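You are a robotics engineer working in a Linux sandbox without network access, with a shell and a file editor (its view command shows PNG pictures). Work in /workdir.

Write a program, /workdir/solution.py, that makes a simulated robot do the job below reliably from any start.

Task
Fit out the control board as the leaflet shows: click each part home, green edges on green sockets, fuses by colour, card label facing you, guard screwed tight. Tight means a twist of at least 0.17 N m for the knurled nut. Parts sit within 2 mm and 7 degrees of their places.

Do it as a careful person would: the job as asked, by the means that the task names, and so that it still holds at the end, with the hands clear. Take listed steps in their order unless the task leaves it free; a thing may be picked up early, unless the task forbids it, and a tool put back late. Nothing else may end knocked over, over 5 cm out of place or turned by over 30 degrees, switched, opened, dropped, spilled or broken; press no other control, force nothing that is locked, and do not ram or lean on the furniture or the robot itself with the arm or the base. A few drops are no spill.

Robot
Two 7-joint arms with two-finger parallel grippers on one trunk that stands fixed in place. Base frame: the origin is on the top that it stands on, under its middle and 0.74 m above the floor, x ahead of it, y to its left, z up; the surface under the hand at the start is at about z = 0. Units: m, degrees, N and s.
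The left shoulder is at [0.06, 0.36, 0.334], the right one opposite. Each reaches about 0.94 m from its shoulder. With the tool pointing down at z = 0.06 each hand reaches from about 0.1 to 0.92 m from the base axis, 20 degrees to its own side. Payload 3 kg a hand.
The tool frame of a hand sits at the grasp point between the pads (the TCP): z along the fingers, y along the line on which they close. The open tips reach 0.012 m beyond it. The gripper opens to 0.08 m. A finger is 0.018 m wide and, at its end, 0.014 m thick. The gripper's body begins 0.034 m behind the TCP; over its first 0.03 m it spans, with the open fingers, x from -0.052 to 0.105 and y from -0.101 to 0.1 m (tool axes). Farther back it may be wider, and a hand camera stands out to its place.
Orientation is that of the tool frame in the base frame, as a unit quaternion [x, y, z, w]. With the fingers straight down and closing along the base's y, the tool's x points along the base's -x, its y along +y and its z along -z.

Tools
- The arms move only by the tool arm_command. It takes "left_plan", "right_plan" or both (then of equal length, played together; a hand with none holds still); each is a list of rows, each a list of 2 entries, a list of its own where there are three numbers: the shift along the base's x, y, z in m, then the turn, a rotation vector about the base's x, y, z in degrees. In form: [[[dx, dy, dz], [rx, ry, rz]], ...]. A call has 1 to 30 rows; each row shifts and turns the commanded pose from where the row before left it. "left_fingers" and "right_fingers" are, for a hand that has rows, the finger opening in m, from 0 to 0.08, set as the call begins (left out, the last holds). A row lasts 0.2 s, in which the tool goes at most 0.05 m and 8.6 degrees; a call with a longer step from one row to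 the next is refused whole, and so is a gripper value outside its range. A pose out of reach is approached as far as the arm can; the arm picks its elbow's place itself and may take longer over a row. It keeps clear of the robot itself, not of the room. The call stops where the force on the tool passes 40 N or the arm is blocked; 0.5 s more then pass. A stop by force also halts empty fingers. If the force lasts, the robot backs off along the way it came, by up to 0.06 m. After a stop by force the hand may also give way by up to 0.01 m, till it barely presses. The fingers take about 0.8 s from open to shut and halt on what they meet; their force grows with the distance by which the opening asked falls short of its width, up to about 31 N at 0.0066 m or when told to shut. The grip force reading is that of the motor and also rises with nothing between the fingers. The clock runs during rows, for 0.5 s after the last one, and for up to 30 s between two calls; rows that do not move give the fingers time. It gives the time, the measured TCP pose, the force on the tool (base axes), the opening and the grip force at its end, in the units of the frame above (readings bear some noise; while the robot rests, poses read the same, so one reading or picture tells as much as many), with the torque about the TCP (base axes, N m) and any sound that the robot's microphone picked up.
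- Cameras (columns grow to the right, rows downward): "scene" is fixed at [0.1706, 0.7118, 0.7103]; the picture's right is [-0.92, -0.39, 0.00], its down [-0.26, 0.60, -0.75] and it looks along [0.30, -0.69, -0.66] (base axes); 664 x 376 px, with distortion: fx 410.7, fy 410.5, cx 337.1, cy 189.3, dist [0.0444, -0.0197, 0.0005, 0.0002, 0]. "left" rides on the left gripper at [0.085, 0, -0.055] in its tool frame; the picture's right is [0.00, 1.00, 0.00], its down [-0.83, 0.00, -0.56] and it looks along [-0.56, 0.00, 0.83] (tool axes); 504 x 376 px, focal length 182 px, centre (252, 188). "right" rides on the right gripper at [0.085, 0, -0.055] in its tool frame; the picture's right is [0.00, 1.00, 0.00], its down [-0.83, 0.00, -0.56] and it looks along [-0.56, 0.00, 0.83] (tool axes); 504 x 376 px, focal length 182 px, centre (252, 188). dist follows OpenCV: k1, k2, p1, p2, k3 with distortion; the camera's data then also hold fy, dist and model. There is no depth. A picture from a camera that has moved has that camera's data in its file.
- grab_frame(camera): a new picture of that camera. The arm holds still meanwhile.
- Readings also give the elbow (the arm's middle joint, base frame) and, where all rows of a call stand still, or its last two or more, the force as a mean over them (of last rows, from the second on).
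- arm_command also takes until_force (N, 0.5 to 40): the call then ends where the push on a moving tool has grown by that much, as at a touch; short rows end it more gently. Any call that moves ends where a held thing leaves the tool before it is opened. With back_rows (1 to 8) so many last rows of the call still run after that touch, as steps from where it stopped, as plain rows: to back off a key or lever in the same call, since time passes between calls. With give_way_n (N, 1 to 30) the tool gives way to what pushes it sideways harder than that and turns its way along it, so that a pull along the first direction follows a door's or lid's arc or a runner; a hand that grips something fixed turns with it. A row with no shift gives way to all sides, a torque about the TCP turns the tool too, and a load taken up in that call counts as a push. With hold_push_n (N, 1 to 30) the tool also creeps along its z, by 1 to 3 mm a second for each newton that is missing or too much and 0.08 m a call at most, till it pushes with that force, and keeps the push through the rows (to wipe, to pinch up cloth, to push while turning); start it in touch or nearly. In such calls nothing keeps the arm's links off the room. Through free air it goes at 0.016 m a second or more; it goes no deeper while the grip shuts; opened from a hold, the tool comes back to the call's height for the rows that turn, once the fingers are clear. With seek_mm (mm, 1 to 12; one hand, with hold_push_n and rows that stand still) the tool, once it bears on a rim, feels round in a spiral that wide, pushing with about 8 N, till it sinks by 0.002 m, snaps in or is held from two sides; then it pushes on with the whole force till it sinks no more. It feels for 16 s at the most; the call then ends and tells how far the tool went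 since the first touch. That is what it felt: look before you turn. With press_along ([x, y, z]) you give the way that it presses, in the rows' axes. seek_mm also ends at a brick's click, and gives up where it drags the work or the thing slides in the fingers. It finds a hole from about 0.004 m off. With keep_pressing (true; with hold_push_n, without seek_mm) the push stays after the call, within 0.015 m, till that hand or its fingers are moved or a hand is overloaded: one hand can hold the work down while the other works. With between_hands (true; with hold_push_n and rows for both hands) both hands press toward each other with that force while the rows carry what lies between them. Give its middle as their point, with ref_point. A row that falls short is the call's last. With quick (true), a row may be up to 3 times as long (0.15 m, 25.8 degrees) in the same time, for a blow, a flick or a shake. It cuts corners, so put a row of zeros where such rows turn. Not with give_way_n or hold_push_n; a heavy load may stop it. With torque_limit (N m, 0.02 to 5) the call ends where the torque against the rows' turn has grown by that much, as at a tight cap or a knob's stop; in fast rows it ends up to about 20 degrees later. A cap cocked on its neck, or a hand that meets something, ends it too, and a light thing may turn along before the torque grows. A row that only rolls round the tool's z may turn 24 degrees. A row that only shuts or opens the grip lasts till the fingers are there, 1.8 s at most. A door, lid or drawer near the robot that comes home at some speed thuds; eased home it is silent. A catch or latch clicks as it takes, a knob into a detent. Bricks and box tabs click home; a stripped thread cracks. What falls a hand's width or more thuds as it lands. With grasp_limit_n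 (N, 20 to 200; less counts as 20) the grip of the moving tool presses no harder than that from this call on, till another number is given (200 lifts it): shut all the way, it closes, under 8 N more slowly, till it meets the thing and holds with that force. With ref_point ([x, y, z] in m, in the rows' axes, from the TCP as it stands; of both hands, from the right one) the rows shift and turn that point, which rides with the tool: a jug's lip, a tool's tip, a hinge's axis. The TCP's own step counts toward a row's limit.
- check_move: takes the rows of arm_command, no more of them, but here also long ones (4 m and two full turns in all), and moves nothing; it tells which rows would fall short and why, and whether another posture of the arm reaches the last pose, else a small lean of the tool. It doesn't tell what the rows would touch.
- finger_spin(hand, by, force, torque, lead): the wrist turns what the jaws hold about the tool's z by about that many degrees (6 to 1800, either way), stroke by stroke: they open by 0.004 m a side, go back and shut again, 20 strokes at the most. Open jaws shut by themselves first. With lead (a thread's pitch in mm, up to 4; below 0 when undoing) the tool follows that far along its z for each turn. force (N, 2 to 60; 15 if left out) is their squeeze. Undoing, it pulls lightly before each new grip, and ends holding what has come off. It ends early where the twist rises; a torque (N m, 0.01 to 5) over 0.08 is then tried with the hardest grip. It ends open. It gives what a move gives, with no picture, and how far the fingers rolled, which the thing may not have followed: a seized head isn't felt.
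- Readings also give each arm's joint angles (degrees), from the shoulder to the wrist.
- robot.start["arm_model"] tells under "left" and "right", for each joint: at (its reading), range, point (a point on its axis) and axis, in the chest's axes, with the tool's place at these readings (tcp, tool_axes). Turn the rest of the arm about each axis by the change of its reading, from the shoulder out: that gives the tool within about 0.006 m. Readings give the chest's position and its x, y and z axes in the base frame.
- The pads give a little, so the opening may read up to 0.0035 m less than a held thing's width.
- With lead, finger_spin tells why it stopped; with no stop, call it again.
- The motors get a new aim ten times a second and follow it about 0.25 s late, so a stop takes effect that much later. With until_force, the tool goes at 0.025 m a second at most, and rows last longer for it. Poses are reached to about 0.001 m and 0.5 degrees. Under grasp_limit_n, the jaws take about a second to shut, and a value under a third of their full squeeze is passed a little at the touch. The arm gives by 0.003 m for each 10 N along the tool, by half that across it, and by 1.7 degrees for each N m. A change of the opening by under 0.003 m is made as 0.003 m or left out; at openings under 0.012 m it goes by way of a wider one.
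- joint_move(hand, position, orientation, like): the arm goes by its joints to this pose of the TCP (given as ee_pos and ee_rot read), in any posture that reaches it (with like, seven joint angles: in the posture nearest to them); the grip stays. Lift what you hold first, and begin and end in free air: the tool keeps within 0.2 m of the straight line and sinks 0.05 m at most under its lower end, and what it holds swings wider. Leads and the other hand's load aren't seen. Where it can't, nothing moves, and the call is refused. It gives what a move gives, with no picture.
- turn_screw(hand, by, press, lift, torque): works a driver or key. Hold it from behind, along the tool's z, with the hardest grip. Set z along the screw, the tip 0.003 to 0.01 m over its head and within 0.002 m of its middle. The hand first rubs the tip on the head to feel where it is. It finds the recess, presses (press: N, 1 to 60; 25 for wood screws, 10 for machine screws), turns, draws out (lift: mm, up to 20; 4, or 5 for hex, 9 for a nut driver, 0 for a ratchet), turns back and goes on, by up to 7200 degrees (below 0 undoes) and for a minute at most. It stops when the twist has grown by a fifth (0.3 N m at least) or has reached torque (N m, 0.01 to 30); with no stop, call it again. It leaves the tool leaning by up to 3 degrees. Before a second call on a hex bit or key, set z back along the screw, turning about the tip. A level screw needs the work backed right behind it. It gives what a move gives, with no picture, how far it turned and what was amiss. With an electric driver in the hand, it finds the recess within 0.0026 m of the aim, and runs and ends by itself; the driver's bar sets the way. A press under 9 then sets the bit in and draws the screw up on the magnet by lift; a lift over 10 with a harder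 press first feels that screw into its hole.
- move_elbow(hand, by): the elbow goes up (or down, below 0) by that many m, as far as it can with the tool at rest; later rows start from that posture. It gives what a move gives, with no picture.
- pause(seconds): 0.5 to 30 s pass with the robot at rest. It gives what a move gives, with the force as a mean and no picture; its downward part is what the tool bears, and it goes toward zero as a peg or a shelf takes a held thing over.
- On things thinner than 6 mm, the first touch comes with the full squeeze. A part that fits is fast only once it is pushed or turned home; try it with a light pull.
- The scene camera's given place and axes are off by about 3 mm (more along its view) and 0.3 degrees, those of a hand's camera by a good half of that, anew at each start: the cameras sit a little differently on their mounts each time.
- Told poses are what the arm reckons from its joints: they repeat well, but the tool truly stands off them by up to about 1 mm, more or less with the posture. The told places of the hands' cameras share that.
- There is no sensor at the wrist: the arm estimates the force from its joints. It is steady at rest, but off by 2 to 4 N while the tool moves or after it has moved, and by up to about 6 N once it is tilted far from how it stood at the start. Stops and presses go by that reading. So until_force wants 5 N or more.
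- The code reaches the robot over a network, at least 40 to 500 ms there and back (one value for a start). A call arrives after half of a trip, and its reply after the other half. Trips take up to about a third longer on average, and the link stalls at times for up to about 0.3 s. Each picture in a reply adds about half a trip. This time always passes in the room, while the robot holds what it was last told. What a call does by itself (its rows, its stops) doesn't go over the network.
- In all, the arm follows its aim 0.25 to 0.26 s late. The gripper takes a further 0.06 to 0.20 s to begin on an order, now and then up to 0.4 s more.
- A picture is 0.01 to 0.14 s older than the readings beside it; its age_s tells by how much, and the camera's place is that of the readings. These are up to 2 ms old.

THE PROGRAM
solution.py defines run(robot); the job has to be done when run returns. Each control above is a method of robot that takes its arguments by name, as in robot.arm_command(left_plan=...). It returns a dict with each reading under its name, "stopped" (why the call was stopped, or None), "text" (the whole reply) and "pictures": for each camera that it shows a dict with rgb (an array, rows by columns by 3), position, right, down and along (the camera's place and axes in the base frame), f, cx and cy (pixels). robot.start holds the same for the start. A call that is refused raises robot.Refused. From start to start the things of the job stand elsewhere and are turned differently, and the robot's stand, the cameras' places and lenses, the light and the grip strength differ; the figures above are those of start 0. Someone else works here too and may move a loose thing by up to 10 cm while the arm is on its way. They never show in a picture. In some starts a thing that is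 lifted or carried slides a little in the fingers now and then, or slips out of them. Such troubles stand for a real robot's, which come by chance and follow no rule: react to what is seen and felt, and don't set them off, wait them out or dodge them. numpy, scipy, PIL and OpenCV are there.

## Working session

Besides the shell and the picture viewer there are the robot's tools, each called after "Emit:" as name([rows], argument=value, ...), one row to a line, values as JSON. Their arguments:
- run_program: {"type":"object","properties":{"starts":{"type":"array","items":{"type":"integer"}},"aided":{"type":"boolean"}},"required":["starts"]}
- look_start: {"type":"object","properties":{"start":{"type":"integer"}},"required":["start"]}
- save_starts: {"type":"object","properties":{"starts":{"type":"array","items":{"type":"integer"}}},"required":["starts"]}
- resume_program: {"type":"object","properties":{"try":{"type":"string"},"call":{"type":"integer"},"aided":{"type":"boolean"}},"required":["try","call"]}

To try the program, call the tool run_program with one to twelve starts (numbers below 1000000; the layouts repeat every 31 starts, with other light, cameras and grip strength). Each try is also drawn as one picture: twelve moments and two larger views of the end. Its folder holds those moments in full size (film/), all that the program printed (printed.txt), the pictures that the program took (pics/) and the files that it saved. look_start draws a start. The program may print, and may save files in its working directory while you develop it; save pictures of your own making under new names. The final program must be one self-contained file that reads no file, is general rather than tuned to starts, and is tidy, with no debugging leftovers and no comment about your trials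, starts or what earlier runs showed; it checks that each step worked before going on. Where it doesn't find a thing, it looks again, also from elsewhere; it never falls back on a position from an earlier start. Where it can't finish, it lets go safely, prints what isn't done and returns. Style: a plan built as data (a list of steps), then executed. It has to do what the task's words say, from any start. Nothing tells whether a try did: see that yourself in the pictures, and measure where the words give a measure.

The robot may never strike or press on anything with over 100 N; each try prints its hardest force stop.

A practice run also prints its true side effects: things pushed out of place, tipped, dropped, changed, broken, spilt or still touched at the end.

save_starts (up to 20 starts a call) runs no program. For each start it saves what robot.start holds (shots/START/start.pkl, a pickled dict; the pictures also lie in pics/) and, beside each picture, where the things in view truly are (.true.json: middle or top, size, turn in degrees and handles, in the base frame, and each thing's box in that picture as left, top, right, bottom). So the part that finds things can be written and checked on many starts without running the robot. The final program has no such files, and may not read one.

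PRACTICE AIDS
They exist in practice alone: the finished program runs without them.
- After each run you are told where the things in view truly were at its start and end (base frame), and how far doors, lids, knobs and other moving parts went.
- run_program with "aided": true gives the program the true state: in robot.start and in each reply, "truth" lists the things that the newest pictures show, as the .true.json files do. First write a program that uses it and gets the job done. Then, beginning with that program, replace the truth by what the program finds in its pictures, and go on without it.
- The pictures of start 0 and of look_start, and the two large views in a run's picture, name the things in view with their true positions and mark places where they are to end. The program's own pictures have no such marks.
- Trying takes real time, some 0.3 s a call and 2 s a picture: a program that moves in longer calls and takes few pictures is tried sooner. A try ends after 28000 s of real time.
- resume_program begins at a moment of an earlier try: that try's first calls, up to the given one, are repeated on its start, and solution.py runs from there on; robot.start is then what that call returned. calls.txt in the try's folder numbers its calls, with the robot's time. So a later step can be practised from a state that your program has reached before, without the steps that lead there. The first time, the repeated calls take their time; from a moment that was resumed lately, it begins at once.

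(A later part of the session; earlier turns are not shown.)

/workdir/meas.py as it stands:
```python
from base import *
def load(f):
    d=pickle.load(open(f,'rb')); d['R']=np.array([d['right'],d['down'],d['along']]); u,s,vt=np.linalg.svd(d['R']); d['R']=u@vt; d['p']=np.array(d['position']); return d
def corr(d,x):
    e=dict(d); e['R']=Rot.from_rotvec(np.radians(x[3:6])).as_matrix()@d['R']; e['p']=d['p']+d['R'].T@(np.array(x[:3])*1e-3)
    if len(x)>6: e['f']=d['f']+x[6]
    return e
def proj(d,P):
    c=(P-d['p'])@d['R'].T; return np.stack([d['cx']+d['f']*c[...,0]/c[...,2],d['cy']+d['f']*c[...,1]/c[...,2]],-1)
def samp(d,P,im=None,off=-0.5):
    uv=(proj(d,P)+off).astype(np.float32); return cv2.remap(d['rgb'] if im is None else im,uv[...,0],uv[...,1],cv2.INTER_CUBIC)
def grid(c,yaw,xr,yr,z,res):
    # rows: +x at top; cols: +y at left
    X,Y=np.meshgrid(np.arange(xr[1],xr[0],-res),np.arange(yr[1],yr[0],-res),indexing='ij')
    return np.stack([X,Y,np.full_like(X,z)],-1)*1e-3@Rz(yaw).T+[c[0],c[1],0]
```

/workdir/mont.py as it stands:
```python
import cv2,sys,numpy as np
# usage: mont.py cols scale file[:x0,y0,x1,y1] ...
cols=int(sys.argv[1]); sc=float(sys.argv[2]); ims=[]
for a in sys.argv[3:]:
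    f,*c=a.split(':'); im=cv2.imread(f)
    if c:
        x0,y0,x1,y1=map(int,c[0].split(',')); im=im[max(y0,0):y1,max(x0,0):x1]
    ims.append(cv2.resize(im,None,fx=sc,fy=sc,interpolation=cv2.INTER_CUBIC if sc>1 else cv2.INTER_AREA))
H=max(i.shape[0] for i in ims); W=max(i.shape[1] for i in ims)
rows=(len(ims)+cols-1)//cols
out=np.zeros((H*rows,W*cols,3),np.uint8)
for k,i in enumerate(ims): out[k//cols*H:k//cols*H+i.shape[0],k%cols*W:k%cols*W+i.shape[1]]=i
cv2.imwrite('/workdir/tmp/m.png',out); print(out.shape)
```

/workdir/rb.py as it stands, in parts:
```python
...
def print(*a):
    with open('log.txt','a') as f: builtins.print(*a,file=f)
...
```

Emit:
run_program(starts=[16,17,18,19,20,21,22,23,24,25,26,27], aided=true)

```text
start 16: the program ran to its end; ended at 30 s after 20 calls; force stops 0; side effects: none; picture: runs/019_start16/film.png
truly, at the start (base frame, m): driver guard middle [0.372, -0.196, 0.005], turned -77.0 degrees; stepper driver middle [0.388, 0.029, 0.008], turned -96.0 degrees; stepper driver middle [0.171, -0.085, 0.008], turned -119.0 degrees; stepper driver middle [0.353, 0.075, 0.008], turned -11.0 degrees; stepper driver middle [0.235, 0.195, 0.008], turned 64.0 degrees; fuse middle [0.278, -0.21, 0.002], turned -134.0 degrees; fuse middle [0.275, -0.12, 0.002], turned -33.0 degrees; wireless module middle [0.404, 0.286, 0.007], turned 116.0 degrees; memory card middle [0.155, -0.266, 0.021], turned -116.0 degrees; knurled nut middle [0.414, 0.1, 0.007], turned -136.0 degrees; leaflet middle [0.561, -0.052, 0.133], turned -88.0 degrees
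truly, at the end (base frame, m): driver guard middle [0.372, -0.196, 0.005], turned -77.0 degrees; stepper driver middle [0.388, 0.029, 0.008], turned -96.0 degrees; stepper driver middle [0.171, -0.085, 0.008], turned -119.0 degrees; stepper driver middle [0.353, 0.075, 0.008], turned -11.0 degrees; stepper driver middle [0.235, 0.195, 0.008], turned 64.0 degrees; fuse middle [0.278, -0.21, 0.002], turned -134.0 degrees; fuse middle [0.275, -0.12, 0.002], turned -33.0 degrees; memory card middle [0.155, -0.266, 0.021], turned -116.0 degrees; knurled nut middle [0.414, 0.1, 0.007], turned -136.0 degrees; knurled nut middle [0.068, -0.041, 0.007], turned -91.0 degrees; leaflet middle [0.561, -0.052, 0.133], turned -88.0 degrees; slot rack middle [0.177, -0.221, 0.009], turned -116.0 degrees; cross brace middle [0.3, -0.805, 0.005], turned -82.0 degrees

start 17: the program ran to its end; ended at 24 s after 20 calls; force stops 0; side effects: none; picture: runs/019_start17/film.png
truly, at the start (base frame, m): driver guard middle [0.326, -0.243, 0.005], turned -93.0 degrees; stepper driver middle [0.187, -0.115, 0.008], turned -14.0 degrees; stepper driver middle [0.149, 0.076, 0.008], turned 81.0 degrees; stepper driver middle [0.412, 0.063, 0.008], turned 4.0 degrees; stepper driver middle [0.396, 0.238, 0.008], turned -156.0 degrees; stepper driver middle [0.344, 0.219, 0.008], turned -72.0 degrees; fuse middle [0.149, -0.16, 0.002], turned -17.0 degrees; fuse middle [0.16, -0.023, 0.002], turned 142.0 degrees; wireless module middle [0.095, 0.099, 0.007], turned 159.0 degrees; memory card middle [0.097, -0.188, 0.021], turned -82.0 degrees; knurled nut middle [0.27, 0.199, 0.007], turned -110.0 degrees; knurled nut middle [0.403, -0.24, 0.007], turned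 -11.0 degrees; leaflet middle [0.583, 0.094, 0.133], turned -88.0 degrees
truly, at the end (base frame, m): driver guard middle [0.326, -0.243, 0.005], turned -93.0 degrees; stepper driver middle [0.187, -0.115, 0.008], turned -14.0 degrees; stepper driver middle [0.149, 0.076, 0.008], turned 81.0 degrees; stepper driver middle [0.412, 0.063, 0.008], turned 4.0 degrees; stepper driver middle [0.396, 0.238, 0.008], turned -156.0 degrees; stepper driver middle [0.344, 0.219, 0.008], turned -72.0 degrees; fuse middle [0.149, -0.16, 0.002], turned -17.0 degrees; fuse middle [0.16, -0.023, 0.002], turned 142.0 degrees; wireless module middle [0.095, 0.099, 0.007], turned 159.0 degrees; memory card middle [0.097, -0.188, 0.021], turned -82.0 degrees; knurled nut middle [0.27, 0.199, 0.007], turned -110.0 degrees; knurled nut middle [0.403, -0.24, 0.007], turned -11.0 degrees; slot rack middle [0.09, -0.138, 0.009], turned -82.0 degrees; leaflet middle [0.583, 0.094, 0.133], turned -88.0 degrees; cross brace middle [0.3, -0.805, 0.005], turned -82.0 degrees

start 18: the program ran to its end; ended at 23 s after 20 calls; force stops 0; side effects: none; picture: runs/019_start18/film.png
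truly, at the start (base frame, m): driver guard middle [0.348, -0.316, 0.005], turned 10.0 degrees; stepper driver middle [0.048, 0.211, 0.008], turned 147.0 degrees; stepper driver middle [0.44, 0.042, 0.008], turned -77.0 degrees; stepper driver middle [0.331, 0.199, 0.008], turned -13.0 degrees; stepper driver middle [0.502, 0.241, 0.008], turned 147.0 degrees; stepper driver middle [0.42, -0.168, 0.008], turned 11.0 degrees; fuse middle [0.217, -0.275, 0.002], turned 118.0 degrees; fuse middle [0.362, -0.198, 0.002], turned -100.0 degrees; wireless module middle [0.443, 0.141, 0.007], turned 117.0 degrees; memory card middle [0.103, -0.182, 0.021], turned -96.0 degrees; knurled nut middle [0.318, -0.386, 0.007], turned 45.0 degrees; knurled nut middle [0.111, -0.023, 0.007], turned -17.0 degrees; leaflet middle [0.608, -0.047, 0.133], turned -95.0 degrees
truly, at the end (base frame, m): driver guard middle [0.348, -0.316, 0.005], turned 10.0 degrees; stepper driver middle [0.048, 0.211, 0.008], turned 147.0 degrees; stepper driver middle [0.44, 0.042, 0.008], turned -77.0 degrees; stepper driver middle [0.331, 0.199, 0.008], turned -13.0 degrees; stepper driver middle [0.42, -0.168, 0.008], turned 11.0 degrees; fuse middle [0.217, -0.275, 0.002], turned 118.0 degrees; fuse middle [0.362, -0.198, 0.002], turned -100.0 degrees; wireless module middle [0.443, 0.141, 0.007], turned 117.0 degrees; memory card middle [0.103, -0.182, 0.021], turned -96.0 degrees; knurled nut middle [0.318, -0.386, 0.007], turned 45.0 degrees; knurled nut middle [0.111, -0.023, 0.007], turned -17.0 degrees; slot rack middle [0.108, -0.133, 0.009], turned -96.0 degrees; leaflet middle [0.608, -0.047, 0.133], turned -95.0 degrees

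start 19: the program ran to its end; ended at 23 s after 20 calls; force stops 0; side effects: none; picture: runs/019_start19/film.png
truly, at the start (base frame, m): driver guard middle [0.407, -0.144, 0.005], turned -177.0 degrees; stepper driver middle [0.348, 0.543, 0.008], turned -137.0 degrees; stepper driver middle [0.243, 0.526, 0.008], turned 4.0 degrees; stepper driver middle [0.197, 0.213, 0.008], turned -163.0 degrees; stepper driver middle [0.461, 0.359, 0.008], turned -165.0 degrees; stepper driver middle [0.3, 0.529, 0.008], turned 85.0 degrees; fuse middle [0.303, 0.018, 0.002], turned 60.0 degrees; fuse middle [0.218, 0.129, 0.002], turned -126.0 degrees; wireless module middle [0.366, 0.408, 0.007], turned 88.0 degrees; memory card middle [0.151, -0.064, 0.021], turned -78.0 degrees; knurled nut middle [0.141, 0.147, 0.007], turned 25.0 degrees; knurled nut middle [0.448, 0.176, 0.007], turned 148.0 degrees; leaflet middle [0.63, 0.183, 0.133], turned -91.0 degrees
truly, at the end (base frame, m): driver guard middle [0.407, -0.144, 0.005], turned -177.0 degrees; stepper driver middle [0.348, 0.543, 0.008], turned -137.0 degrees; stepper driver middle [0.197, 0.213, 0.008], turned -163.0 degrees; stepper driver middle [0.461, 0.359, 0.008], turned -165.0 degrees; stepper driver middle [0.3, 0.529, 0.008], turned 85.0 degrees; fuse middle [0.303, 0.018, 0.002], turned 60.0 degrees; fuse middle [0.218, 0.129, 0.002], turned -126.0 degrees; wireless module middle [0.366, 0.408, 0.007], turned 88.0 degrees; memory card middle [0.151, -0.064, 0.021], turned -78.0 degrees; knurled nut middle [0.141, 0.147, 0.007], turned 25.0 degrees; knurled nut middle [0.448, 0.176, 0.007], turned 148.0 degrees; slot rack middle [0.141, -0.015, 0.009], turned -78.0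 degrees; cross brace middle [0.35, -0.655, 0.005], turned -82.0 degrees; leaflet middle [0.63, 0.183, 0.133], turned -91.0 degrees; ring gear middle [0.185, -0.7, 0.008], turned -90.0 degrees; sun gear middle [0.35, -0.765, 0.034], turned -80.0 degrees

start 20: the program ran to its end; ended at 21 s after 20 calls; force stops 0; side effects: none; picture: runs/019_start20/film.png
truly, at the start (base frame, m): driver guard middle [0.397, -0.26, 0.005], turned -91.0 degrees; stepper driver middle [0.295, 0.244, 0.008], turned 41.0 degrees; stepper driver middle [0.451, 0.256, 0.008], turned -76.0 degrees; stepper driver middle [0.181, 0.204, 0.008], turned -98.0 degrees; stepper driver middle [0.244, 0.312, 0.008], turned -146.0 degrees; stepper driver middle [0.386, 0.17, 0.008], turned 145.0 degrees; fuse middle [0.12, -0.191, 0.002], turned -82.0 degrees; fuse middle [0.35, -0.174, 0.002], turned -177.0 degrees; wireless module middle [0.179, 0.092, 0.007], turned -49.0 degrees; memory card middle [0.249, -0.27, 0.021], turned -111.0 degrees; knurled nut middle [0.138, -0.074, 0.007], turned 152.0 degrees; knurled nut middle [0.205, -0.039, 0.007], turned 138.0 degrees; leaflet middle [0.571, -0.138, 0.133], turned -78.0 degrees
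truly, at the end (base frame, m): driver guard middle [0.397, -0.26, 0.005], turned -91.0 degrees; stepper driver middle [0.386, 0.17, 0.008], turned 145.0 degrees; fuse middle [0.12, -0.191, 0.002], turned -82.0 degrees; fuse middle [0.35, -0.174, 0.002], turned -177.0 degrees; wireless module middle [0.179, 0.092, 0.007], turned -49.0 degrees; memory card middle [0.249, -0.27, 0.021], turned -111.0 degrees; knurled nut middle [0.138, -0.074, 0.007], turned 152.0 degrees; knurled nut middle [0.205, -0.039, 0.007], turned 138.0 degrees; slot rack middle [0.267, -0.224, 0.009], turned -111.0 degrees; leaflet middle [0.571, -0.138, 0.133], turned -78.0 degrees

start 21: the program ran to its end; ended at 29 s after 20 calls; force stops 0; side effects: none; picture: runs/019_start21/film.png
truly, at the start (base frame, m): driver guard middle [0.538, -0.198, 0.005], turned 71.0 degrees; stepper driver middle [0.407, 0.32, 0.008], turned 32.0 degrees; stepper driver middle [0.453, 0.204, 0.008], turned 75.0 degrees; stepper driver middle [0.272, 0.275, 0.008], turned -87.0 degrees; stepper driver middle [0.223, 0.275, 0.008], turned -1.0 degrees; stepper driver middle [0.234, 0.349, 0.008], turned -175.0 degrees; fuse middle [0.207, -0.146, 0.002], turned 26.0 degrees; fuse middle [0.427, -0.022, 0.002], turned -102.0 degrees; wireless module middle [0.361, 0.409, 0.007], turned 56.0 degrees; memory card middle [0.139, -0.101, 0.021], turned -76.0 degrees; knurled nut middle [0.377, -0.091, 0.007], turned -52.0 degrees; knurled nut middle [0.257, -0.153, 0.007], turned 51.0 degrees; leaflet middle [0.639, 0.16, 0.133], turned -99.0 degrees
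truly, at the end (base frame, m): driver guard middle [0.538, -0.198, 0.005], turned 71.0 degrees; stepper driver middle [0.407, 0.32, 0.008], turned 32.0 degrees; stepper driver middle [0.453, 0.204, 0.008], turned 75.0 degrees; stepper driver middle [0.272, 0.275, 0.008], turned -87.0 degrees; stepper driver middle [0.223, 0.275, 0.008], turned -1.0 degrees; stepper driver middle [0.234, 0.349, 0.008], turned -175.0 degrees; fuse middle [0.207, -0.146, 0.002], turned 26.0 degrees; fuse middle [0.427, -0.022, 0.002], turned -102.0 degrees; wireless module middle [0.361, 0.409, 0.007], turned 56.0 degrees; memory card middle [0.139, -0.101, 0.021], turned -76.0 degrees; knurled nut middle [0.377, -0.091, 0.007], turned -52.0 degrees; knurled nut middle [0.257, -0.153, 0.007], turned 51.0 degrees; slot rack middle [0.127, -0.052, 0.009], turned -76.0 degrees; leaflet middle [0.639, 0.16, 0.133], turned -99.0 degrees; cross brace middle [0.35, -0.755, 0.005], turned -82.0 degrees; ring gear middle [0.185, -0.8, 0.008], turned -90.0 degrees

start 22: the program ran to its end; ended at 21 s after 20 calls; force stops 0; side effects: none; picture: runs/019_start22/film.png
truly, at the start (base frame, m): driver guard middle [0.472, -0.062, 0.005], turned -69.0 degrees; stepper driver middle [0.166, 0.226, 0.008], turned 110.0 degrees; stepper driver middle [0.427, 0.187, 0.008], turned -141.0 degrees; stepper driver middle [0.387, 0.433, 0.008], turned -43.0 degrees; fuse middle [0.195, -0.128, 0.002], turned -118.0 degrees; fuse middle [0.314, 0.023, 0.002], turned 51.0 degrees; wireless module middle [0.211, 0.419, 0.007], turned -116.0 degrees; memory card middle [0.257, -0.142, 0.021], turned -91.0 degrees; knurled nut middle [0.495, 0.175, 0.007], turned -88.0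 degrees; leaflet middle [0.632, 0.286, 0.133], turned -87.0 degrees
truly, at the end (base frame, m): driver guard middle [0.472, -0.062, 0.005], turned -69.0 degrees; stepper driver middle [0.166, 0.226, 0.008], turned 110.0 degrees; stepper driver middle [0.427, 0.187, 0.008], turned -141.0 degrees; stepper driver middle [0.192, 0.133, 0.008], turned 168.0 degrees; stepper driver middle [0.387, 0.433, 0.008], turned -43.0 degrees; fuse middle [0.195, -0.128, 0.002], turned -118.0 degrees; fuse middle [0.314, 0.023, 0.002], turned 51.0 degrees; wireless module middle [0.211, 0.419, 0.007], turned -116.0 degrees; memory card middle [0.257, -0.142, 0.021], turned -91.0 degrees; knurled nut middle [0.081, 0.092, 0.007], turned 132.0 degrees; knurled nut middle [0.495, 0.175, 0.007], turned -88.0 degrees; slot rack middle [0.259, -0.092, 0.009], turned -91.0 degrees; cross brace middle [0.35, -0.655, 0.005], turned -82.0 degrees; leaflet middle [0.632, 0.286, 0.133], turned -87.0 degrees; ring gear middle [0.185, -0.7, 0.008], turned -90.0 degrees; sun gear middle [0.35, -0.765, 0.034], turned -80.0 degrees

start 23: the program ran to its end; ended at 29 s after 20 calls; force stops 0; side effects: none; picture: runs/019_start23/film.png
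truly, at the start (base frame, m): driver guard middle [0.513, -0.241, 0.005], turned -125.0 degrees; stepper driver middle [0.417, 0.055, 0.008], turned -151.0 degrees; stepper driver middle [0.119, 0.202, 0.008], turned -115.0 degrees; stepper driver middle [0.098, 0.036, 0.008], turned 53.0 degrees; stepper driver middle [0.179, 0.242, 0.008], turned -138.0 degrees; stepper driver middle [0.357, 0.264, 0.008], turned 68.0 degrees; fuse middle [0.415, -0.104, 0.002], turned 150.0 degrees; fuse middle [0.215, -0.047, 0.002], turned -168.0 degrees; wireless module middle [0.266, 0.283, 0.007], turned 145.0 degrees; memory card middle [0.234, -0.202, 0.021], turned -72.0 degrees; knurled nut middle [0.213, 0.094, 0.007], turned 71.0 degrees; knurled nut middle [0.148, 0.047, 0.007], turned 68.0 degrees; leaflet middle [0.603, 0.219, 0.133], turned -77.0 degrees
truly, at the end (base frame, m): driver guard middle [0.513, -0.241, 0.005], turned -125.0 degrees; stepper driver middle [0.417, 0.055, 0.008], turned -151.0 degrees; stepper driver middle [0.119, 0.202, 0.008], turned -115.0 degrees; stepper driver middle [0.098, 0.036, 0.008], turned 53.0 degrees; stepper driver middle [0.179, 0.242, 0.008], turned -138.0 degrees; stepper driver middle [0.357, 0.264, 0.008], turned 68.0 degrees; fuse middle [0.415, -0.104, 0.002], turned 150.0 degrees; fuse middle [0.215, -0.047, 0.002], turned -168.0 degrees; memory card middle [0.234, -0.202, 0.021], turned -72.0 degrees; knurled nut middle [0.213, 0.094, 0.007], turned 71.0 degrees; knurled nut middle [0.148, 0.047, 0.007], turned 68.0 degrees; slot rack middle [0.219, -0.154, 0.009], turned -72.0 degrees; leaflet middle [0.603, 0.219, 0.133], turned -77.0 degrees; cross brace middle [0.35, -0.755, 0.005], turned -82.0 degrees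; ring gear middle [0.185, -0.8, 0.008], turned -90.0 degrees

start 24: the program ran to its end; ended at 28 s after 20 calls; force stops 0; side effects: none; picture: runs/019_start24/film.png
truly, at the start (base frame, m): driver guard middle [0.408, -0.301, 0.005], turned -83.0 degrees; stepper driver middle [0.307, 0.147, 0.008], turned -2.0 degrees; stepper driver middle [0.2, 0.185, 0.008], turned -53.0 degrees; stepper driver middle [0.124, 0.214, 0.008], turned 133.0 degrees; stepper driver middle [0.467, 0.142, 0.008], turned -98.0 degrees; stepper driver middle [0.395, 0.2, 0.008], turned 95.0 degrees; fuse middle [0.165, -0.15, 0.002], turned -97.0 degrees; wireless module middle [0.18, 0.084, 0.007], turned -165.0 degrees; knurled nut middle [0.207, -0.375, 0.007], turned -119.0 degrees; knurled nut middle [0.411, -0.149, 0.007], turned 26.0 degrees; leaflet middle [0.615, -0.046, 0.133], turned -88.0 degrees; slot rack middle [0.284, -0.222, 0.009], turned -56.0 degrees
truly, at the end (base frame, m): driver guard middle [0.408, -0.301, 0.005], turned -83.0 degrees; stepper driver middle [0.307, 0.147, 0.008], turned -2.0 degrees; stepper driver middle [0.2, 0.185, 0.008], turned -53.0 degrees; stepper driver middle [0.124, 0.214, 0.008], turned 133.0 degrees; stepper driver middle [0.467, 0.142, 0.008], turned -98.0 degrees; stepper driver middle [0.395, 0.2, 0.008], turned 95.0 degrees; fuse middle [0.282, -0.218, 0.015], turned -56.0 degrees; fuse middle [0.165, -0.15, 0.002], turned -97.0 degrees; wireless module middle [0.18, 0.084, 0.007], turned -165.0 degrees; memory card middle [0.312, -0.263, 0.021], turned -56.0 degrees; knurled nut middle [0.207, -0.375, 0.007], turned -119.0 degrees; knurled nut middle [0.411, -0.149, 0.007], turned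 26.0 degrees; slot rack middle [0.284, -0.222, 0.009], turned -56.0 degrees; leaflet middle [0.615, -0.046, 0.133], turned -88.0 degrees

start 25: the program ran to its end; ended at 22 s after 20 calls; force stops 0; side effects: none; picture: runs/019_start25/film.png
truly, at the start (base frame, m): driver guard middle [0.384, -0.322, 0.005], turned -68.0 degrees; stepper driver middle [0.539, 0.209, 0.008], turned -35.0 degrees; stepper driver middle [0.406, 0.203, 0.008], turned 169.0 degrees; stepper driver middle [0.286, 0.297, 0.008], turned -49.0 degrees; stepper driver middle [0.459, -0.01, 0.008], turned 126.0 degrees; fuse middle [0.257, -0.149, 0.002], turned -24.0 degrees; fuse middle [0.215, -0.067, 0.002], turned -6.0 degrees; wireless module middle [0.352, 0.154, 0.007], turned 9.0 degrees; knurled nut middle [0.184, -0.017, 0.007], turned -172.0 degrees; knurled nut middle [0.417, 0.053, 0.007], turned 178.0 degrees; leaflet middle [0.643, -0.043, 0.133], turned -85.0 degrees
truly, at the end (base frame, m): driver guard middle [0.384, -0.322, 0.005], turned -68.0 degrees; stepper driver middle [0.406, 0.203, 0.008], turned 169.0 degrees; stepper driver middle [0.286, 0.297, 0.008], turned -49.0 degrees; stepper driver middle [0.459, -0.01, 0.008], turned 126.0 degrees; fuse middle [0.257, -0.149, 0.002], turned -24.0 degrees; fuse middle [0.215, -0.067, 0.002], turned -6.0 degrees; wireless module middle [0.352, 0.154, 0.007], turned 9.0 degrees; memory card middle [0.101, -0.223, 0.021], turned -112.0 degrees; knurled nut middle [0.184, -0.017, 0.007], turned -172.0 degrees; knurled nut middle [0.417, 0.053, 0.007], turned 178.0 degrees; slot rack middle [0.12, -0.177, 0.009], turned -112.0 degrees; leaflet middle [0.643, -0.043, 0.133], turned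 -85.0 degrees

start 26: the program ran to its end; ended at 24 s after 20 calls; force stops 0; side effects: none; picture: runs/019_start26/film.png
truly, at the start (base frame, m): driver guard middle [0.427, -0.151, 0.005], turned -78.0 degrees; stepper driver middle [0.371, 0.203, 0.008], turned 105.0 degrees; stepper driver middle [0.434, 0.12, 0.008], turned -57.0 degrees; stepper driver middle [0.314, 0.25, 0.008], turned 105.0 degrees; stepper driver middle [0.43, -0.015, 0.008], turned -15.0 degrees; stepper driver middle [0.462, 0.248, 0.008], turned -145.0 degrees; fuse middle [0.246, -0.16, 0.002], turned 19.0 degrees; fuse middle [0.283, -0.089, 0.002], turned 60.0 degrees; wireless module middle [0.268, 0.283, 0.007], turned -171.0 degrees; knurled nut middle [0.411, -0.29, 0.007], turned 150.0 degrees; knurled nut middle [0.196, 0.119, 0.007], turned 115.0 degrees; leaflet middle [0.621, 0.011, 0.133], turned -92.0 degrees
truly, at the end (base frame, m): driver guard middle [0.427, -0.151, 0.005], turned -78.0 degrees; stepper driver middle [0.371, 0.203, 0.008], turned 105.0 degrees; stepper driver middle [0.434, 0.12, 0.008], turned -57.0 degrees; stepper driver middle [0.43, -0.015, 0.008], turned -15.0 degrees; stepper driver middle [0.462, 0.248, 0.008], turned -145.0 degrees; fuse middle [0.246, -0.16, 0.002], turned 19.0 degrees; fuse middle [0.283, -0.089, 0.002], turned 60.0 degrees; wireless module middle [0.268, 0.283, 0.007], turned -171.0 degrees; memory card middle [0.139, -0.117, 0.021], turned -89.0 degrees; knurled nut middle [0.411, -0.29, 0.007], turned 150.0 degrees; knurled nut middle [0.196, 0.119, 0.007], turned 115.0 degrees; slot rack middle [0.138, -0.067, 0.009], turned -89.0 degrees; leaflet middle [0.621, 0.011, 0.133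], turned -92.0 degrees; cross brace middle [0.35, -0.805, 0.005], turned -82.0 degrees

start 27: the program ran to its end; ended at 25 s after 20 calls; force stops 0; side effects: none; picture: runs/019_start27/film.png
truly, at the start (base frame, m): driver guard middle [0.422, -0.337, 0.005], turned -164.0 degrees; stepper driver middle [0.209, 0.028, 0.008], turned -117.0 degrees; stepper driver middle [0.371, 0.323, 0.008], turned -98.0 degrees; stepper driver middle [0.311, 0.313, 0.008], turned -19.0 degrees; stepper driver middle [0.501, 0.194, 0.008], turned 106.0 degrees; stepper driver middle [0.456, 0.013, 0.008], turned 124.0 degrees; fuse middle [0.413, -0.188, 0.002], turned 146.0 degrees; fuse middle [0.374, -0.128, 0.002], turned -31.0 degrees; wireless module middle [0.376, 0.174, 0.007], turned -23.0 degrees; memory card middle [0.248, -0.28, 0.021], turned -91.0 degrees; knurled nut middle [0.166, -0.263, 0.007], turned -108.0 degrees; knurled nut middle [0.16, -0.024, 0.007], turned 170.0 degrees; leaflet middle [0.641, 0.011, 0.133], turned -89.0 degrees; slot rack middle [0.249, -0.23, 0.009], turned -91.0 degrees
truly, at the end (base frame, m): driver guard middle [0.422, -0.337, 0.005], turned -164.0 degrees; stepper driver middle [0.209, 0.028, 0.008], turned -117.0 degrees; stepper driver middle [0.311, 0.313, 0.008], turned -19.0 degrees; stepper driver middle [0.456, 0.013, 0.008], turned 124.0 degrees; fuse middle [0.413, -0.188, 0.002], turned 146.0 degrees; fuse middle [0.374, -0.128, 0.002], turned -31.0 degrees; wireless module middle [0.376, 0.174, 0.007], turned -23.0 degrees; memory card middle [0.248, -0.28, 0.021], turned -91.0 degrees; knurled nut middle [0.166, -0.263, 0.007], turned -108.0 degrees; knurled nut middle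 [0.16, -0.024, 0.007], turned 170.0 degrees; slot rack middle [0.249, -0.23, 0.009], turned -91.0 degrees; leaflet middle [0.641, 0.011, 0.133], turned -89.0 degrees
```

Emit:
run_program(starts=[28,29,30], aided=true)

```text
start 28: the program ran to its end; ended at 26 s after 20 calls; force stops 0; side effects: none; picture: runs/020_start28/film.png
truly, at the start (base frame, m): driver guard middle [0.398, -0.236, 0.005], turned 22.0 degrees; stepper driver middle [0.428, 0.081, 0.008], turned 54.0 degrees; stepper driver middle [0.249, 0.339, 0.008], turned 144.0 degrees; stepper driver middle [0.343, 0.401, 0.008], turned -133.0 degrees; stepper driver middle [0.191, 0.233, 0.008], turned -78.0 degrees; stepper driver middle [0.441, 0.31, 0.008], turned -120.0 degrees; fuse middle [0.289, -0.013, 0.002], turned 106.0 degrees; fuse middle [0.175, 0.12, 0.002], turned -48.0 degrees; wireless module middle [0.167, 0.293, 0.007], turned -77.0 degrees; memory card middle [0.24, -0.136, 0.021], turned -86.0 degrees; knurled nut middle [0.307, -0.076, 0.007], turned 44.0 degrees; leaflet middle [0.639, 0.175, 0.133], turned -82.0 degrees; slot rack middle [0.237, -0.086, 0.009], turned -86.0 degrees
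truly, at the end (base frame, m): driver guard middle [0.398, -0.236, 0.005], turned 22.0 degrees; stepper driver middle [0.428, 0.081, 0.008], turned 54.0 degrees; stepper driver middle [0.249, 0.339, 0.008], turned 144.0 degrees; stepper driver middle [0.343, 0.401, 0.008], turned -133.0 degrees; stepper driver middle [0.191, 0.233, 0.008], turned -78.0 degrees; stepper driver middle [0.441, 0.31, 0.008], turned -120.0 degrees; fuse middle [0.289, -0.013, 0.002], turned 106.0 degrees; fuse middle [0.175, 0.12, 0.002], turned -48.0 degrees; wireless module middle [0.167, 0.293, 0.007], turned -77.0 degrees; memory card middle [0.24, -0.136, 0.021], turned -86.0 degrees; knurled nut middle [0.307, -0.076, 0.007], turned 44.0 degrees; knurled nut middle [0.166, -0.2, 0.007], turned -170.0 degrees; slot rack middle [0.237, -0.086, 0.009], turned -86.0 degrees; leaflet middle [0.639, 0.175, 0.133], turned -82.0 degrees; cross brace middle [0.35, -0.705, 0.005], turned -82.0 degrees; ring gear middle [0.185, -0.75, 0.008], turned -90.0 degrees

start 29: the program ran to its end; ended at 25 s after 20 calls; force stops 0; side effects: none; picture: runs/020_start29/film.png
truly, at the start (base frame, m): driver guard middle [0.385, -0.244, 0.005], turned -124.0 degrees; stepper driver middle [0.19, 0.096, 0.008], turned -137.0 degrees; stepper driver middle [0.199, -0.124, 0.008], turned -49.0 degrees; stepper driver middle [0.224, 0.225, 0.008], turned 72.0 degrees; stepper driver middle [0.118, 0.183, 0.008], turned 9.0 degrees; stepper driver middle [0.385, 0.269, 0.008], turned 28.0 degrees; fuse middle [0.15, -0.209, 0.002], turned -59.0 degrees; fuse middle [0.144, -0.147, 0.002], turned 138.0 degrees; wireless module middle [0.319, 0.196, 0.007], turned 4.0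 degrees; memory card middle [0.263, -0.263, 0.021], turned -94.0 degrees; knurled nut middle [0.218, -0.053, 0.007], turned -7.0 degrees; knurled nut middle [0.284, -0.389, 0.007], turned 130.0 degrees; leaflet middle [0.637, 0.026, 0.133], turned -83.0 degrees
truly, at the end (base frame, m): driver guard middle [0.385, -0.244, 0.005], turned -124.0 degrees; stepper driver middle [0.19, 0.096, 0.008], turned -137.0 degrees; stepper driver middle [0.199, -0.124, 0.008], turned -49.0 degrees; stepper driver middle [0.224, 0.225, 0.008], turned 72.0 degrees; stepper driver middle [0.118, 0.183, 0.008], turned 9.0 degrees; fuse middle [0.15, -0.209, 0.002], turned -59.0 degrees; fuse middle [0.144, -0.147, 0.002], turned 138.0 degrees; memory card middle [0.263, -0.263, 0.021], turned -94.0 degrees; knurled nut middle [0.218, -0.053, 0.007], turned -7.0 degrees; knurled nut middle [0.284, -0.389, 0.007], turned 130.0 degrees; slot rack middle [0.266, -0.213, 0.009], turned -94.0 degrees; leaflet middle [0.637, 0.026, 0.133], turned -83.0 degrees

start 30: the program ran to its end; ended at 23 s after 20 calls; force stops 0; side effects: none; picture: runs/020_start30/film.png
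truly, at the start (base frame, m): driver guard middle [0.329, -0.223, 0.005], turned -105.0 degrees; stepper driver middle [0.434, 0.22, 0.008], turned -57.0 degrees; stepper driver middle [0.283, 0.367, 0.008], turned -64.0 degrees; stepper driver middle [0.148, 0.141, 0.008], turned 175.0 degrees; stepper driver middle [0.379, 0.301, 0.008], turned 174.0 degrees; stepper driver middle [0.224, 0.239, 0.008], turned -112.0 degrees; fuse middle [0.104, -0.112, 0.005], turned -148.0 degrees; fuse middle [0.215, 0.043, 0.002], turned -18.0 degrees; wireless module middle [0.108, 0.237, 0.007], turned 116.0 degrees; knurled nut middle [0.258, -0.077, 0.007], turned 67.0 degrees; knurled nut middle [0.235, -0.281, 0.007], turned 150.0 degrees; leaflet middle [0.609, -0.042, 0.133], turned -86.0 degrees
truly, at the end (base frame, m): driver guard middle [0.329, -0.223, 0.005], turned -105.0 degrees; stepper driver middle [0.434, 0.22, 0.008], turned -57.0 degrees; stepper driver middle [0.283, 0.367, 0.008], turned -64.0 degrees; stepper driver middle [0.148, 0.141, 0.008], turned 175.0 degrees; stepper driver middle [0.224, 0.239, 0.008], turned -112.0 degrees; fuse middle [0.104, -0.112, 0.005], turned -148.0 degrees; fuse middle [0.215, 0.043, 0.002], turned -18.0 degrees; wireless module middle [0.108, 0.237, 0.007], turned 116.0 degrees; memory card middle [0.152, -0.151, 0.021], turned -60.0 degrees; knurled nut middle [0.258, -0.077, 0.007], turned 67.0 degrees; knurled nut middle [0.235, -0.281, 0.007], turned 150.0 degrees; slot rack middle [0.127, -0.108, 0.009], turned -60.0 degrees; leaflet middle [0.609, -0.042, 0.133], turned -86.0 degrees; cross brace middle [0.35, -0.755, 0.005], turned -82.0 degrees; ring gear middle [0.185, -0.8, 0.008], turned -90.0 degrees
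```

```bash
cd /workdir; mkdir -p sv; for d in runs/01[789]_start* runs/020_start*; do n=${d##*start}; ln -sfn ../$d sv/$n; done; grep -h short sv/*/log.txt | head; python mont.py 6 0.8 $(for i in $(seq 0 30); do echo sv/$i/x_bl.png:90,60,420,270; done)
```

```text
(1008, 1584, 3)
```

View /workdir/tmp/m.png

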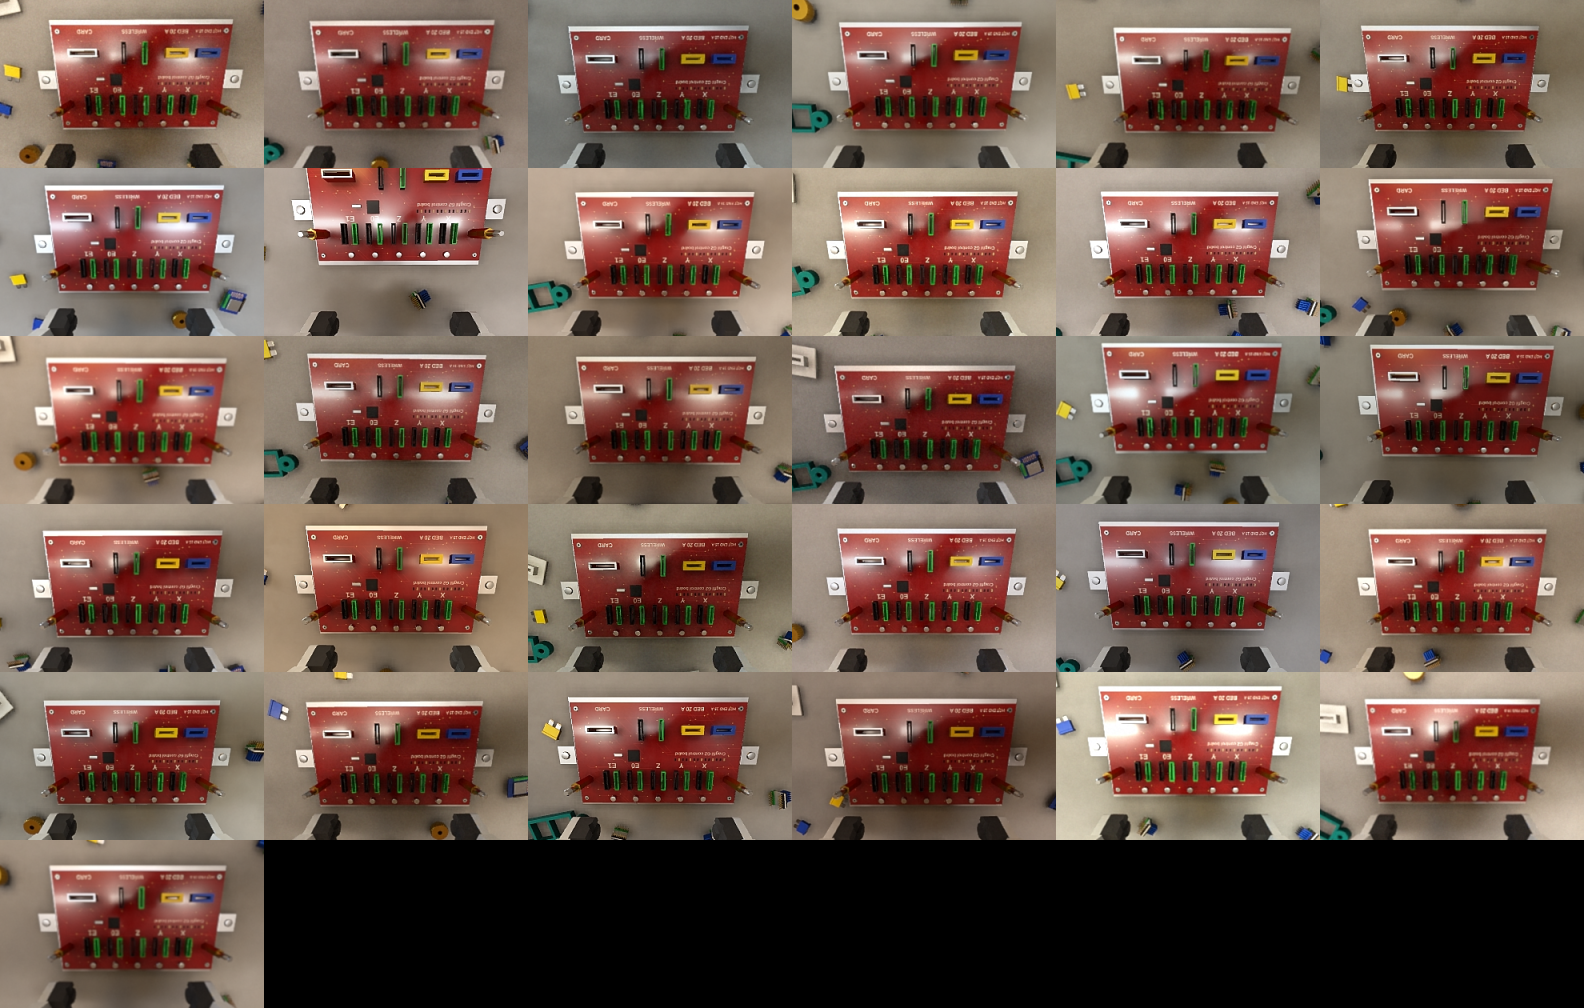

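```bash
cd /workdir; cat > tmp/f1.py <<'EOF'
import sys; sys.path.insert(0,'/workdir')
from meas import *
ims=[]
for s,c in ((0,'l'),(1,'r'),(4,'l'),(7,'r'),(10,'l'),(28,'l')):
    I=np.array([cv2.imread(f'sv/{s}/x_s{k}{c}.png') for k in range(4)])
    m=np.median(I,0).astype(np.uint8)
    ims.append(cv2.resize(np.hstack([m[228:300,130:200],m[228:300,304:374]]),None,fx=5.5,fy=5.5,interpolation=cv2.INTER_CUBIC))
im=np.vstack([np.hstack(ims[i:i+2]) for i in (0,2,4)])
im=(255*(im/255.)**0.7).astype(np.uint8)
cv2.imwrite('tmp/m.png',im)
d=load('sv/0/x_s0l.pkl'); print({k:v for k,v in d.items() if k not in('rgb','truth','reads')}); print(d['reads'])
EOF
python tmp/f1.py
```

```text
{'position': array([0.3999, 0.4206, 0.38  ]), 'right': array([ 0.002 ,  1.    , -0.0028]), 'down': array([ 1.    , -0.0019,  0.0046]), 'along': array([ 0.0046, -0.0028, -1.    ]), 'f': 182.0, 'cx': 252.0, 'cy': 188.0, 'age_s': 0.026, 'R': array([[ 0.002 ,  1.    , -0.0028],
       [ 1.    , -0.0019,  0.0046],
       [ 0.0046, -0.0028, -1.    ]]), 'p': array([0.3999, 0.4206, 0.38  ])}
{'stopped': None, 'text': "clock: 3.7\nleft_ee_pos: [0.4399, 0.4199, 0.2862]\nleft_ee_rot: [0.0, 0.957, -0.002, -0.291]\nleft_contact_force: [-1.0, -1.0, 1.0]\nleft_wrist_torque: [0.03, -0.08, 0.03]\nleft_opening: 0.08\nleft_grip_force: 0.2\nleft_joint angles: [-3.4, -3.7, -3.5, 127.9, -3.9, 89.5, -5.7]\nleft_elbow: [0.121, 0.369, 0.6552]\nright_ee_pos: [0.4389, -0.4206, 0.2864]\nright_ee_rot: [0.0, 0.956, 0.0, -0.293]\nright_contact_force: [-0.3, 1.3, 0.2]\nright_wrist_torque: [0.19, -0.01, -0.06]\nright_opening: 0.08\nright_grip_force: 0.1\nright_joint angles: [-3.9, -3.7, -3.0, 127.9, -4.0, 89.7, -5.6]\nright_elbow: [0.1212, -0.3689, 0.655]\nleft joints allow a turn about the tool's z of: [200.0, -120.0]\nright joints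 allow a turn about the tool's z of: [120.0, -200.0]\nchest position: [0.0, 0.0, 0.334]\nchest axes: [[1.0, 0.0001, 0.0], [-0.0001, 1.0, 0.0], [0.0, 0.0, 1.0]]", 'clock': 3.7, 'left_ee_pos': [0.4399, 0.4199, 0.2862], 'left_ee_rot': [0.0, 0.957, -0.002, -0.291], 'left_contact_force': [-1.0, -1.0, 1.0], 'left_wrist_torque': [0.03, -0.08, 0.03], 'left_opening': 0.08, 'left_grip_force': 0.2, 'left_joint angles': [-3.4, -3.7, -3.5, 127.9, -3.9, 89.5, -5.7], 'left_elbow': [0.121, 0.369, 0.6552], 'right_ee_pos': [0.4389, -0.4206, 0.2864], 'right_ee_rot': [0.0, 0.956, 0.0, -0.293], 'right_contact_force': [-0.3, 1.3, 0.2], 'right_wrist_torque': [0.19, -0.01, -0.06], 'right_opening': 0.08, 'right_grip_force': 0.1, 'right_joint angles': [-3.9, -3.7, -3.0, 127.9, -4.0, 89.7, -5.6], 'right_elbow': [0.1212, -0.3689, 0.655], "left joints allow a turn about the tool's z of": [200.0, -120.0], "right joints allow a turn about the tool's z of": [120.0, -200.0], 'chest position': [0.0, 0.0, 0.334], 'chest axes': [[1.0, 0.0001, 0.0], [-0.0001, 1.0, 0.0], [0.0, 0.0, 1.0]], 'truth': [{'name': 'driver guard', 'centre': [0.534, -0.148, 0.005], 'size': [0.193, 0.038, 0.01], 'yaw': 5.0, 'tilt': 0, 'foot_top_z': [0.0, 0.01]}, {'name': 'stepper driver', 'centre': [0.401, 0.289, 0.008], 'size': [0.015, 0.02, 0.024], 'yaw': -91.0, 'tilt': 105, 'foot_top_z': [-0.003, 0.018]}, {'name': 'stepper driver', 'centre': [0.383, 0.353, 0.008], 'size': [0.015, 0.02, 0.024], 'yaw': 113.0, 'tilt': 105, 'foot_top_z': [-0.003, 0.018]}, {'name': 'stepper driver', 'centre': [0.43, 0.171, 0.008], 'size': [0.015, 0.02, 0.024], 'yaw': 175.0, 'tilt': 105, 'foot_top_z': [-0.003, 0.018]}, {'name': 'stepper driver', 'centre': [0.236, 0.237, 0.008], 'size': [0.015, 0.02, 0.024], 'yaw': -89.0, 'tilt': 105, 'foot_top_z': [-0.003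, 0.018]}, {'name': 'stepper driver', 'centre': [0.323, 0.319, 0.008], 'size': [0.015, 0.02, 0.024], 'yaw': 119.0, 'tilt': 105, 'foot_top_z': [-0.003, 0.018]}, {'name': 'fuse', 'centre': [0.355, -0.09, 0.002], 'size': [0.019, 0.005, 0.02], 'yaw': -111.0, 'tilt': 87, 'foot_top_z': [-0.001, 0.005]}, {'name': 'fuse', 'centre': [0.307, -0.068, 0.002], 'size': [0.019, 0.005, 0.02], 'yaw': -103.0, 'tilt': 87, 'foot_top_z': [-0.001, 0.005]}, {'name': 'wireless module', 'centre': [0.442, 0.042, 0.007], 'size': [0.026, 0.032, 0.014], 'yaw': 81.0, 'tilt': 0, 'foot_top_z': [0.0, 0.014]}, {'name': 'knurled nut', 'centre': [0.344, -0.144, 0.007], 'size': [0.025, 0.025, 0.014], 'yaw': -158.0, 'tilt': 0, 'foot_top_z': [0.0, 0.014]}, {'name': 'knurled nut', 'centre': [0.417, -0.061, 0.007], 'size': [0.025, 0.025, 0.014], 'yaw': 137.0, 'tilt': 0, 'foot_top_z': [0.0, 0.014]}, {'name': 'leaflet', 'centre': [0.607, 0.19, 0.133], 'size': [0.42, 0.193, 0.265], 'yaw': -99.0, 'tilt': 0, 'foot_top_z': [0.0, 0.265]}, {'name': 'cross brace', 'centre': [0.35, -0.755, 0.005], 'size': [0.081, 0.081, 0.01], 'yaw': -82.0, 'tilt': 0, 'foot_top_z': [0.0, 0.01]}]}
```

View /workdir/tmp/m.png

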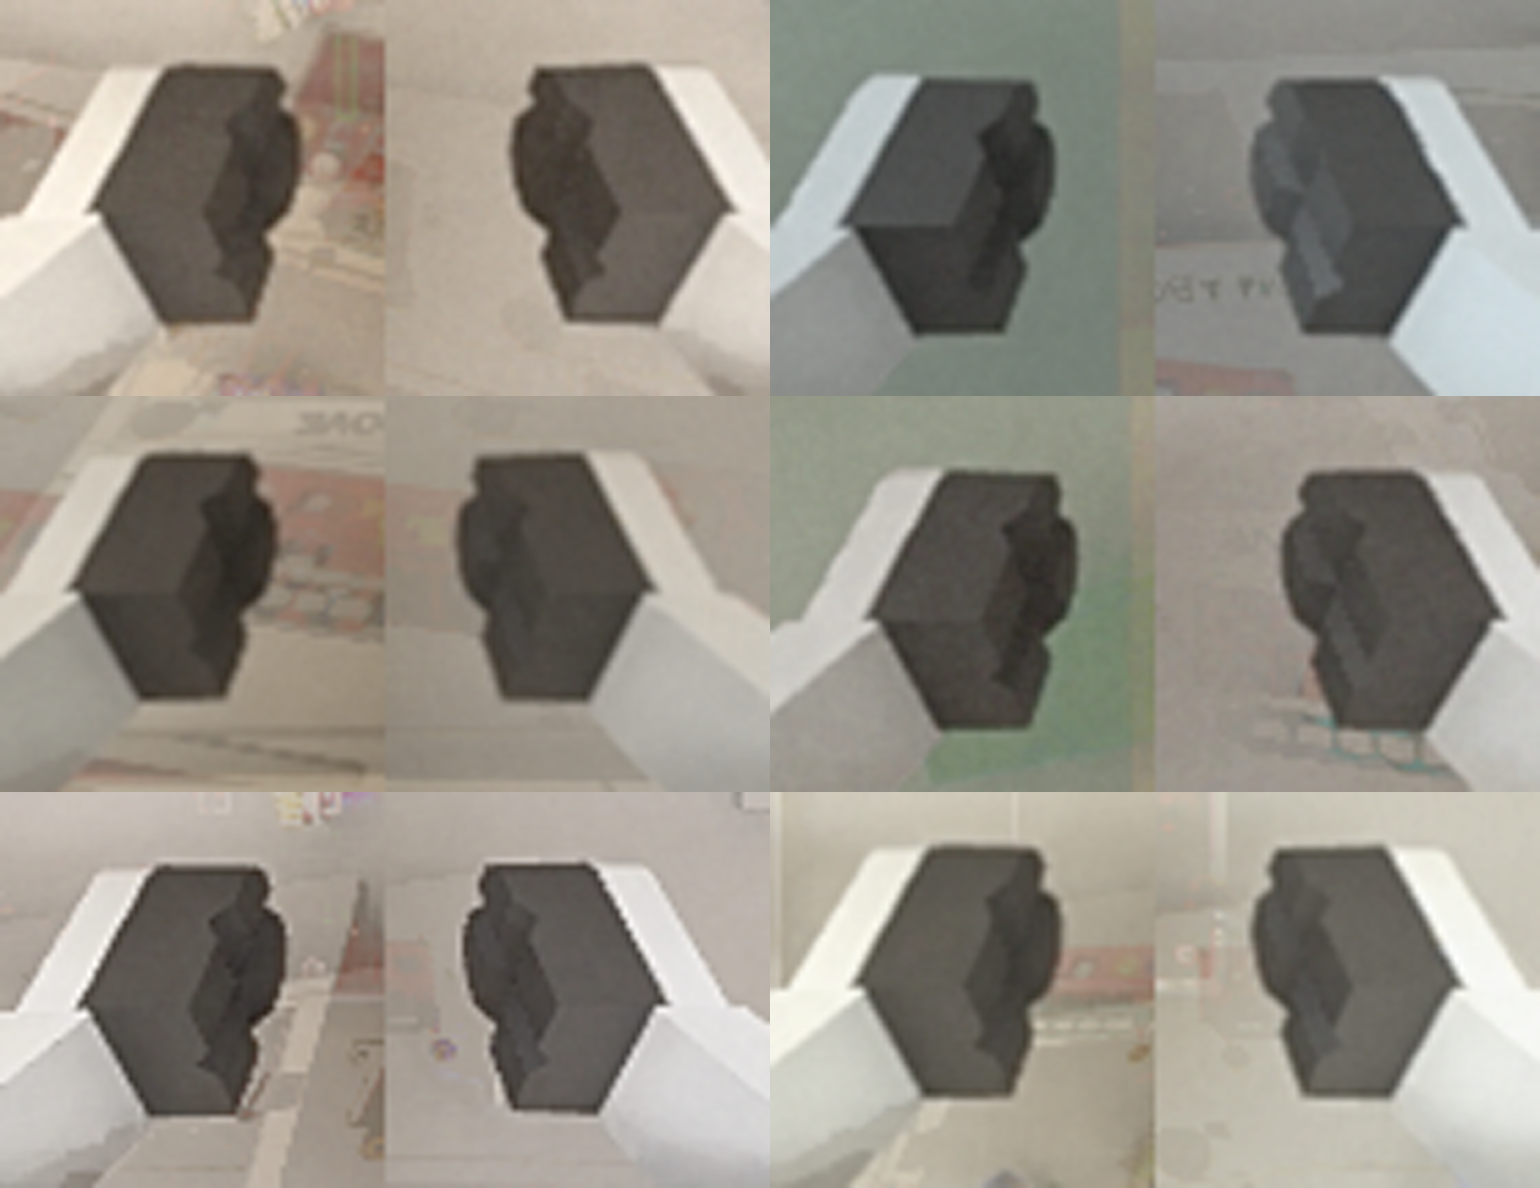

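```bash
cd /workdir; cat > tmp/f2.py <<'EOF'
import sys; sys.path.insert(0,'/workdir')
from meas import *
def pads(I):
    g=np.max([i.mean(2) for i in I],0).astype(np.float32); out=[]
    for u0 in (125,299):
        c=cv2.resize(g[222:302,u0:u0+80],None,fx=4,fy=4,interpolation=cv2.INTER_LINEAR)
        k=np.ones((21,21),np.uint8)
        dark=(c<0.5*(np.percentile(c,15)+np.percentile(c,50))).astype(np.uint8)
        n,L,st,_=cv2.connectedComponentsWithStats(cv2.morphologyEx(dark,cv2.MORPH_OPEN,k)); dark=(L==1+np.argmax(st[1:,4])).astype(np.uint8)
        m=((2*c<cv2.erode(c,k)+cv2.dilate(c,k))&(cv2.dilate(dark,k)>0))|(cv2.erode(dark,k[:13,:13])>0)
        v,u=np.nonzero(m); out.append([u0+(u.mean()+.5)/4,222+(v.mean()+.5)/4,len(u)/16])
    return np.array(out)
A=[];B=[];C=[]
for s in range(31):
    for c in 'lr':
        D=[load(f'sv/{s}/x_s{k}{c}.pkl') for k in range(4)]
        I=[d['rgb'] for d in D]
        A.append(pads(I)); B.append(pads(I[:2])-pads(I[2:]))
        h={'l':'left','r':'right'}[c]
        for d in D[:1]:
            R=Rot.from_quat(d['reads'][h+'_ee_rot']).as_matrix(); C.append(np.r_[R.T@(d['p']-d['reads'][h+'_ee_pos']),(d['R']@R)[2],d['f'],d['cx'],d['cy']])
A=np.array(A);B=np.array(B);C=np.array(C)
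print(A.mean(0),A.std(0)); print(np.abs(B).mean(0),np.abs(B).max(0))
x=np.stack([A[:,:,0].mean(1),A[:,:,1].mean(1),A[:,1,0]-A[:,0,0],A[:,1,1]-A[:,0,1],A[:,:,2].mean(1)],1); print(x.mean(0),x.std(0),x.min(0),x.max(0)); print(np.corrcoef(x.T))
print(C.mean(0),C.std(0))
np.save('tmp/pads.npy',A)
EOF
python tmp/f2.py
```

```text
[[ 165.5815  261.3435 1285.4335]
 [ 338.8433  261.3973 1286.7298]] [[ 3.0666  2.6124 75.3711]
 [ 2.5999  2.6351 72.0667]]
[[ 0.3418  0.3195 29.0837]
 [ 0.3508  0.6225 47.2843]] [[  4.8508   3.2201 272.0625]
 [  5.5254  10.2771 750.1875]]
[ 252.2124  261.3704  173.2618    0.0538 1286.0817] [ 2.1862  2.6171  3.6344  0.375  72.0433] [ 246.8927  255.856   165.7245   -0.8122 1120.9688] [ 257.2305  266.4329  181.2579    0.9553 1466.125 ]
[[ 1.     -0.2077 -0.1664  0.0082 -0.1508]
 [-0.2077  1.      0.7149  0.0605  0.7175]
 [-0.1664  0.7149  1.      0.0364  0.9689]
 [ 0.0082  0.0605  0.0364  1.      0.0269]
 [-0.1508  0.7175  0.9689  0.0269  1.    ]]
[  0.0849   0.0005  -0.0552  -0.562   -0.       0.8271 182.     252.     188.    ] [0.0006 0.0003 0.0005 0.0011 0.0012 0.0007 0.     0.     0.    ]
```

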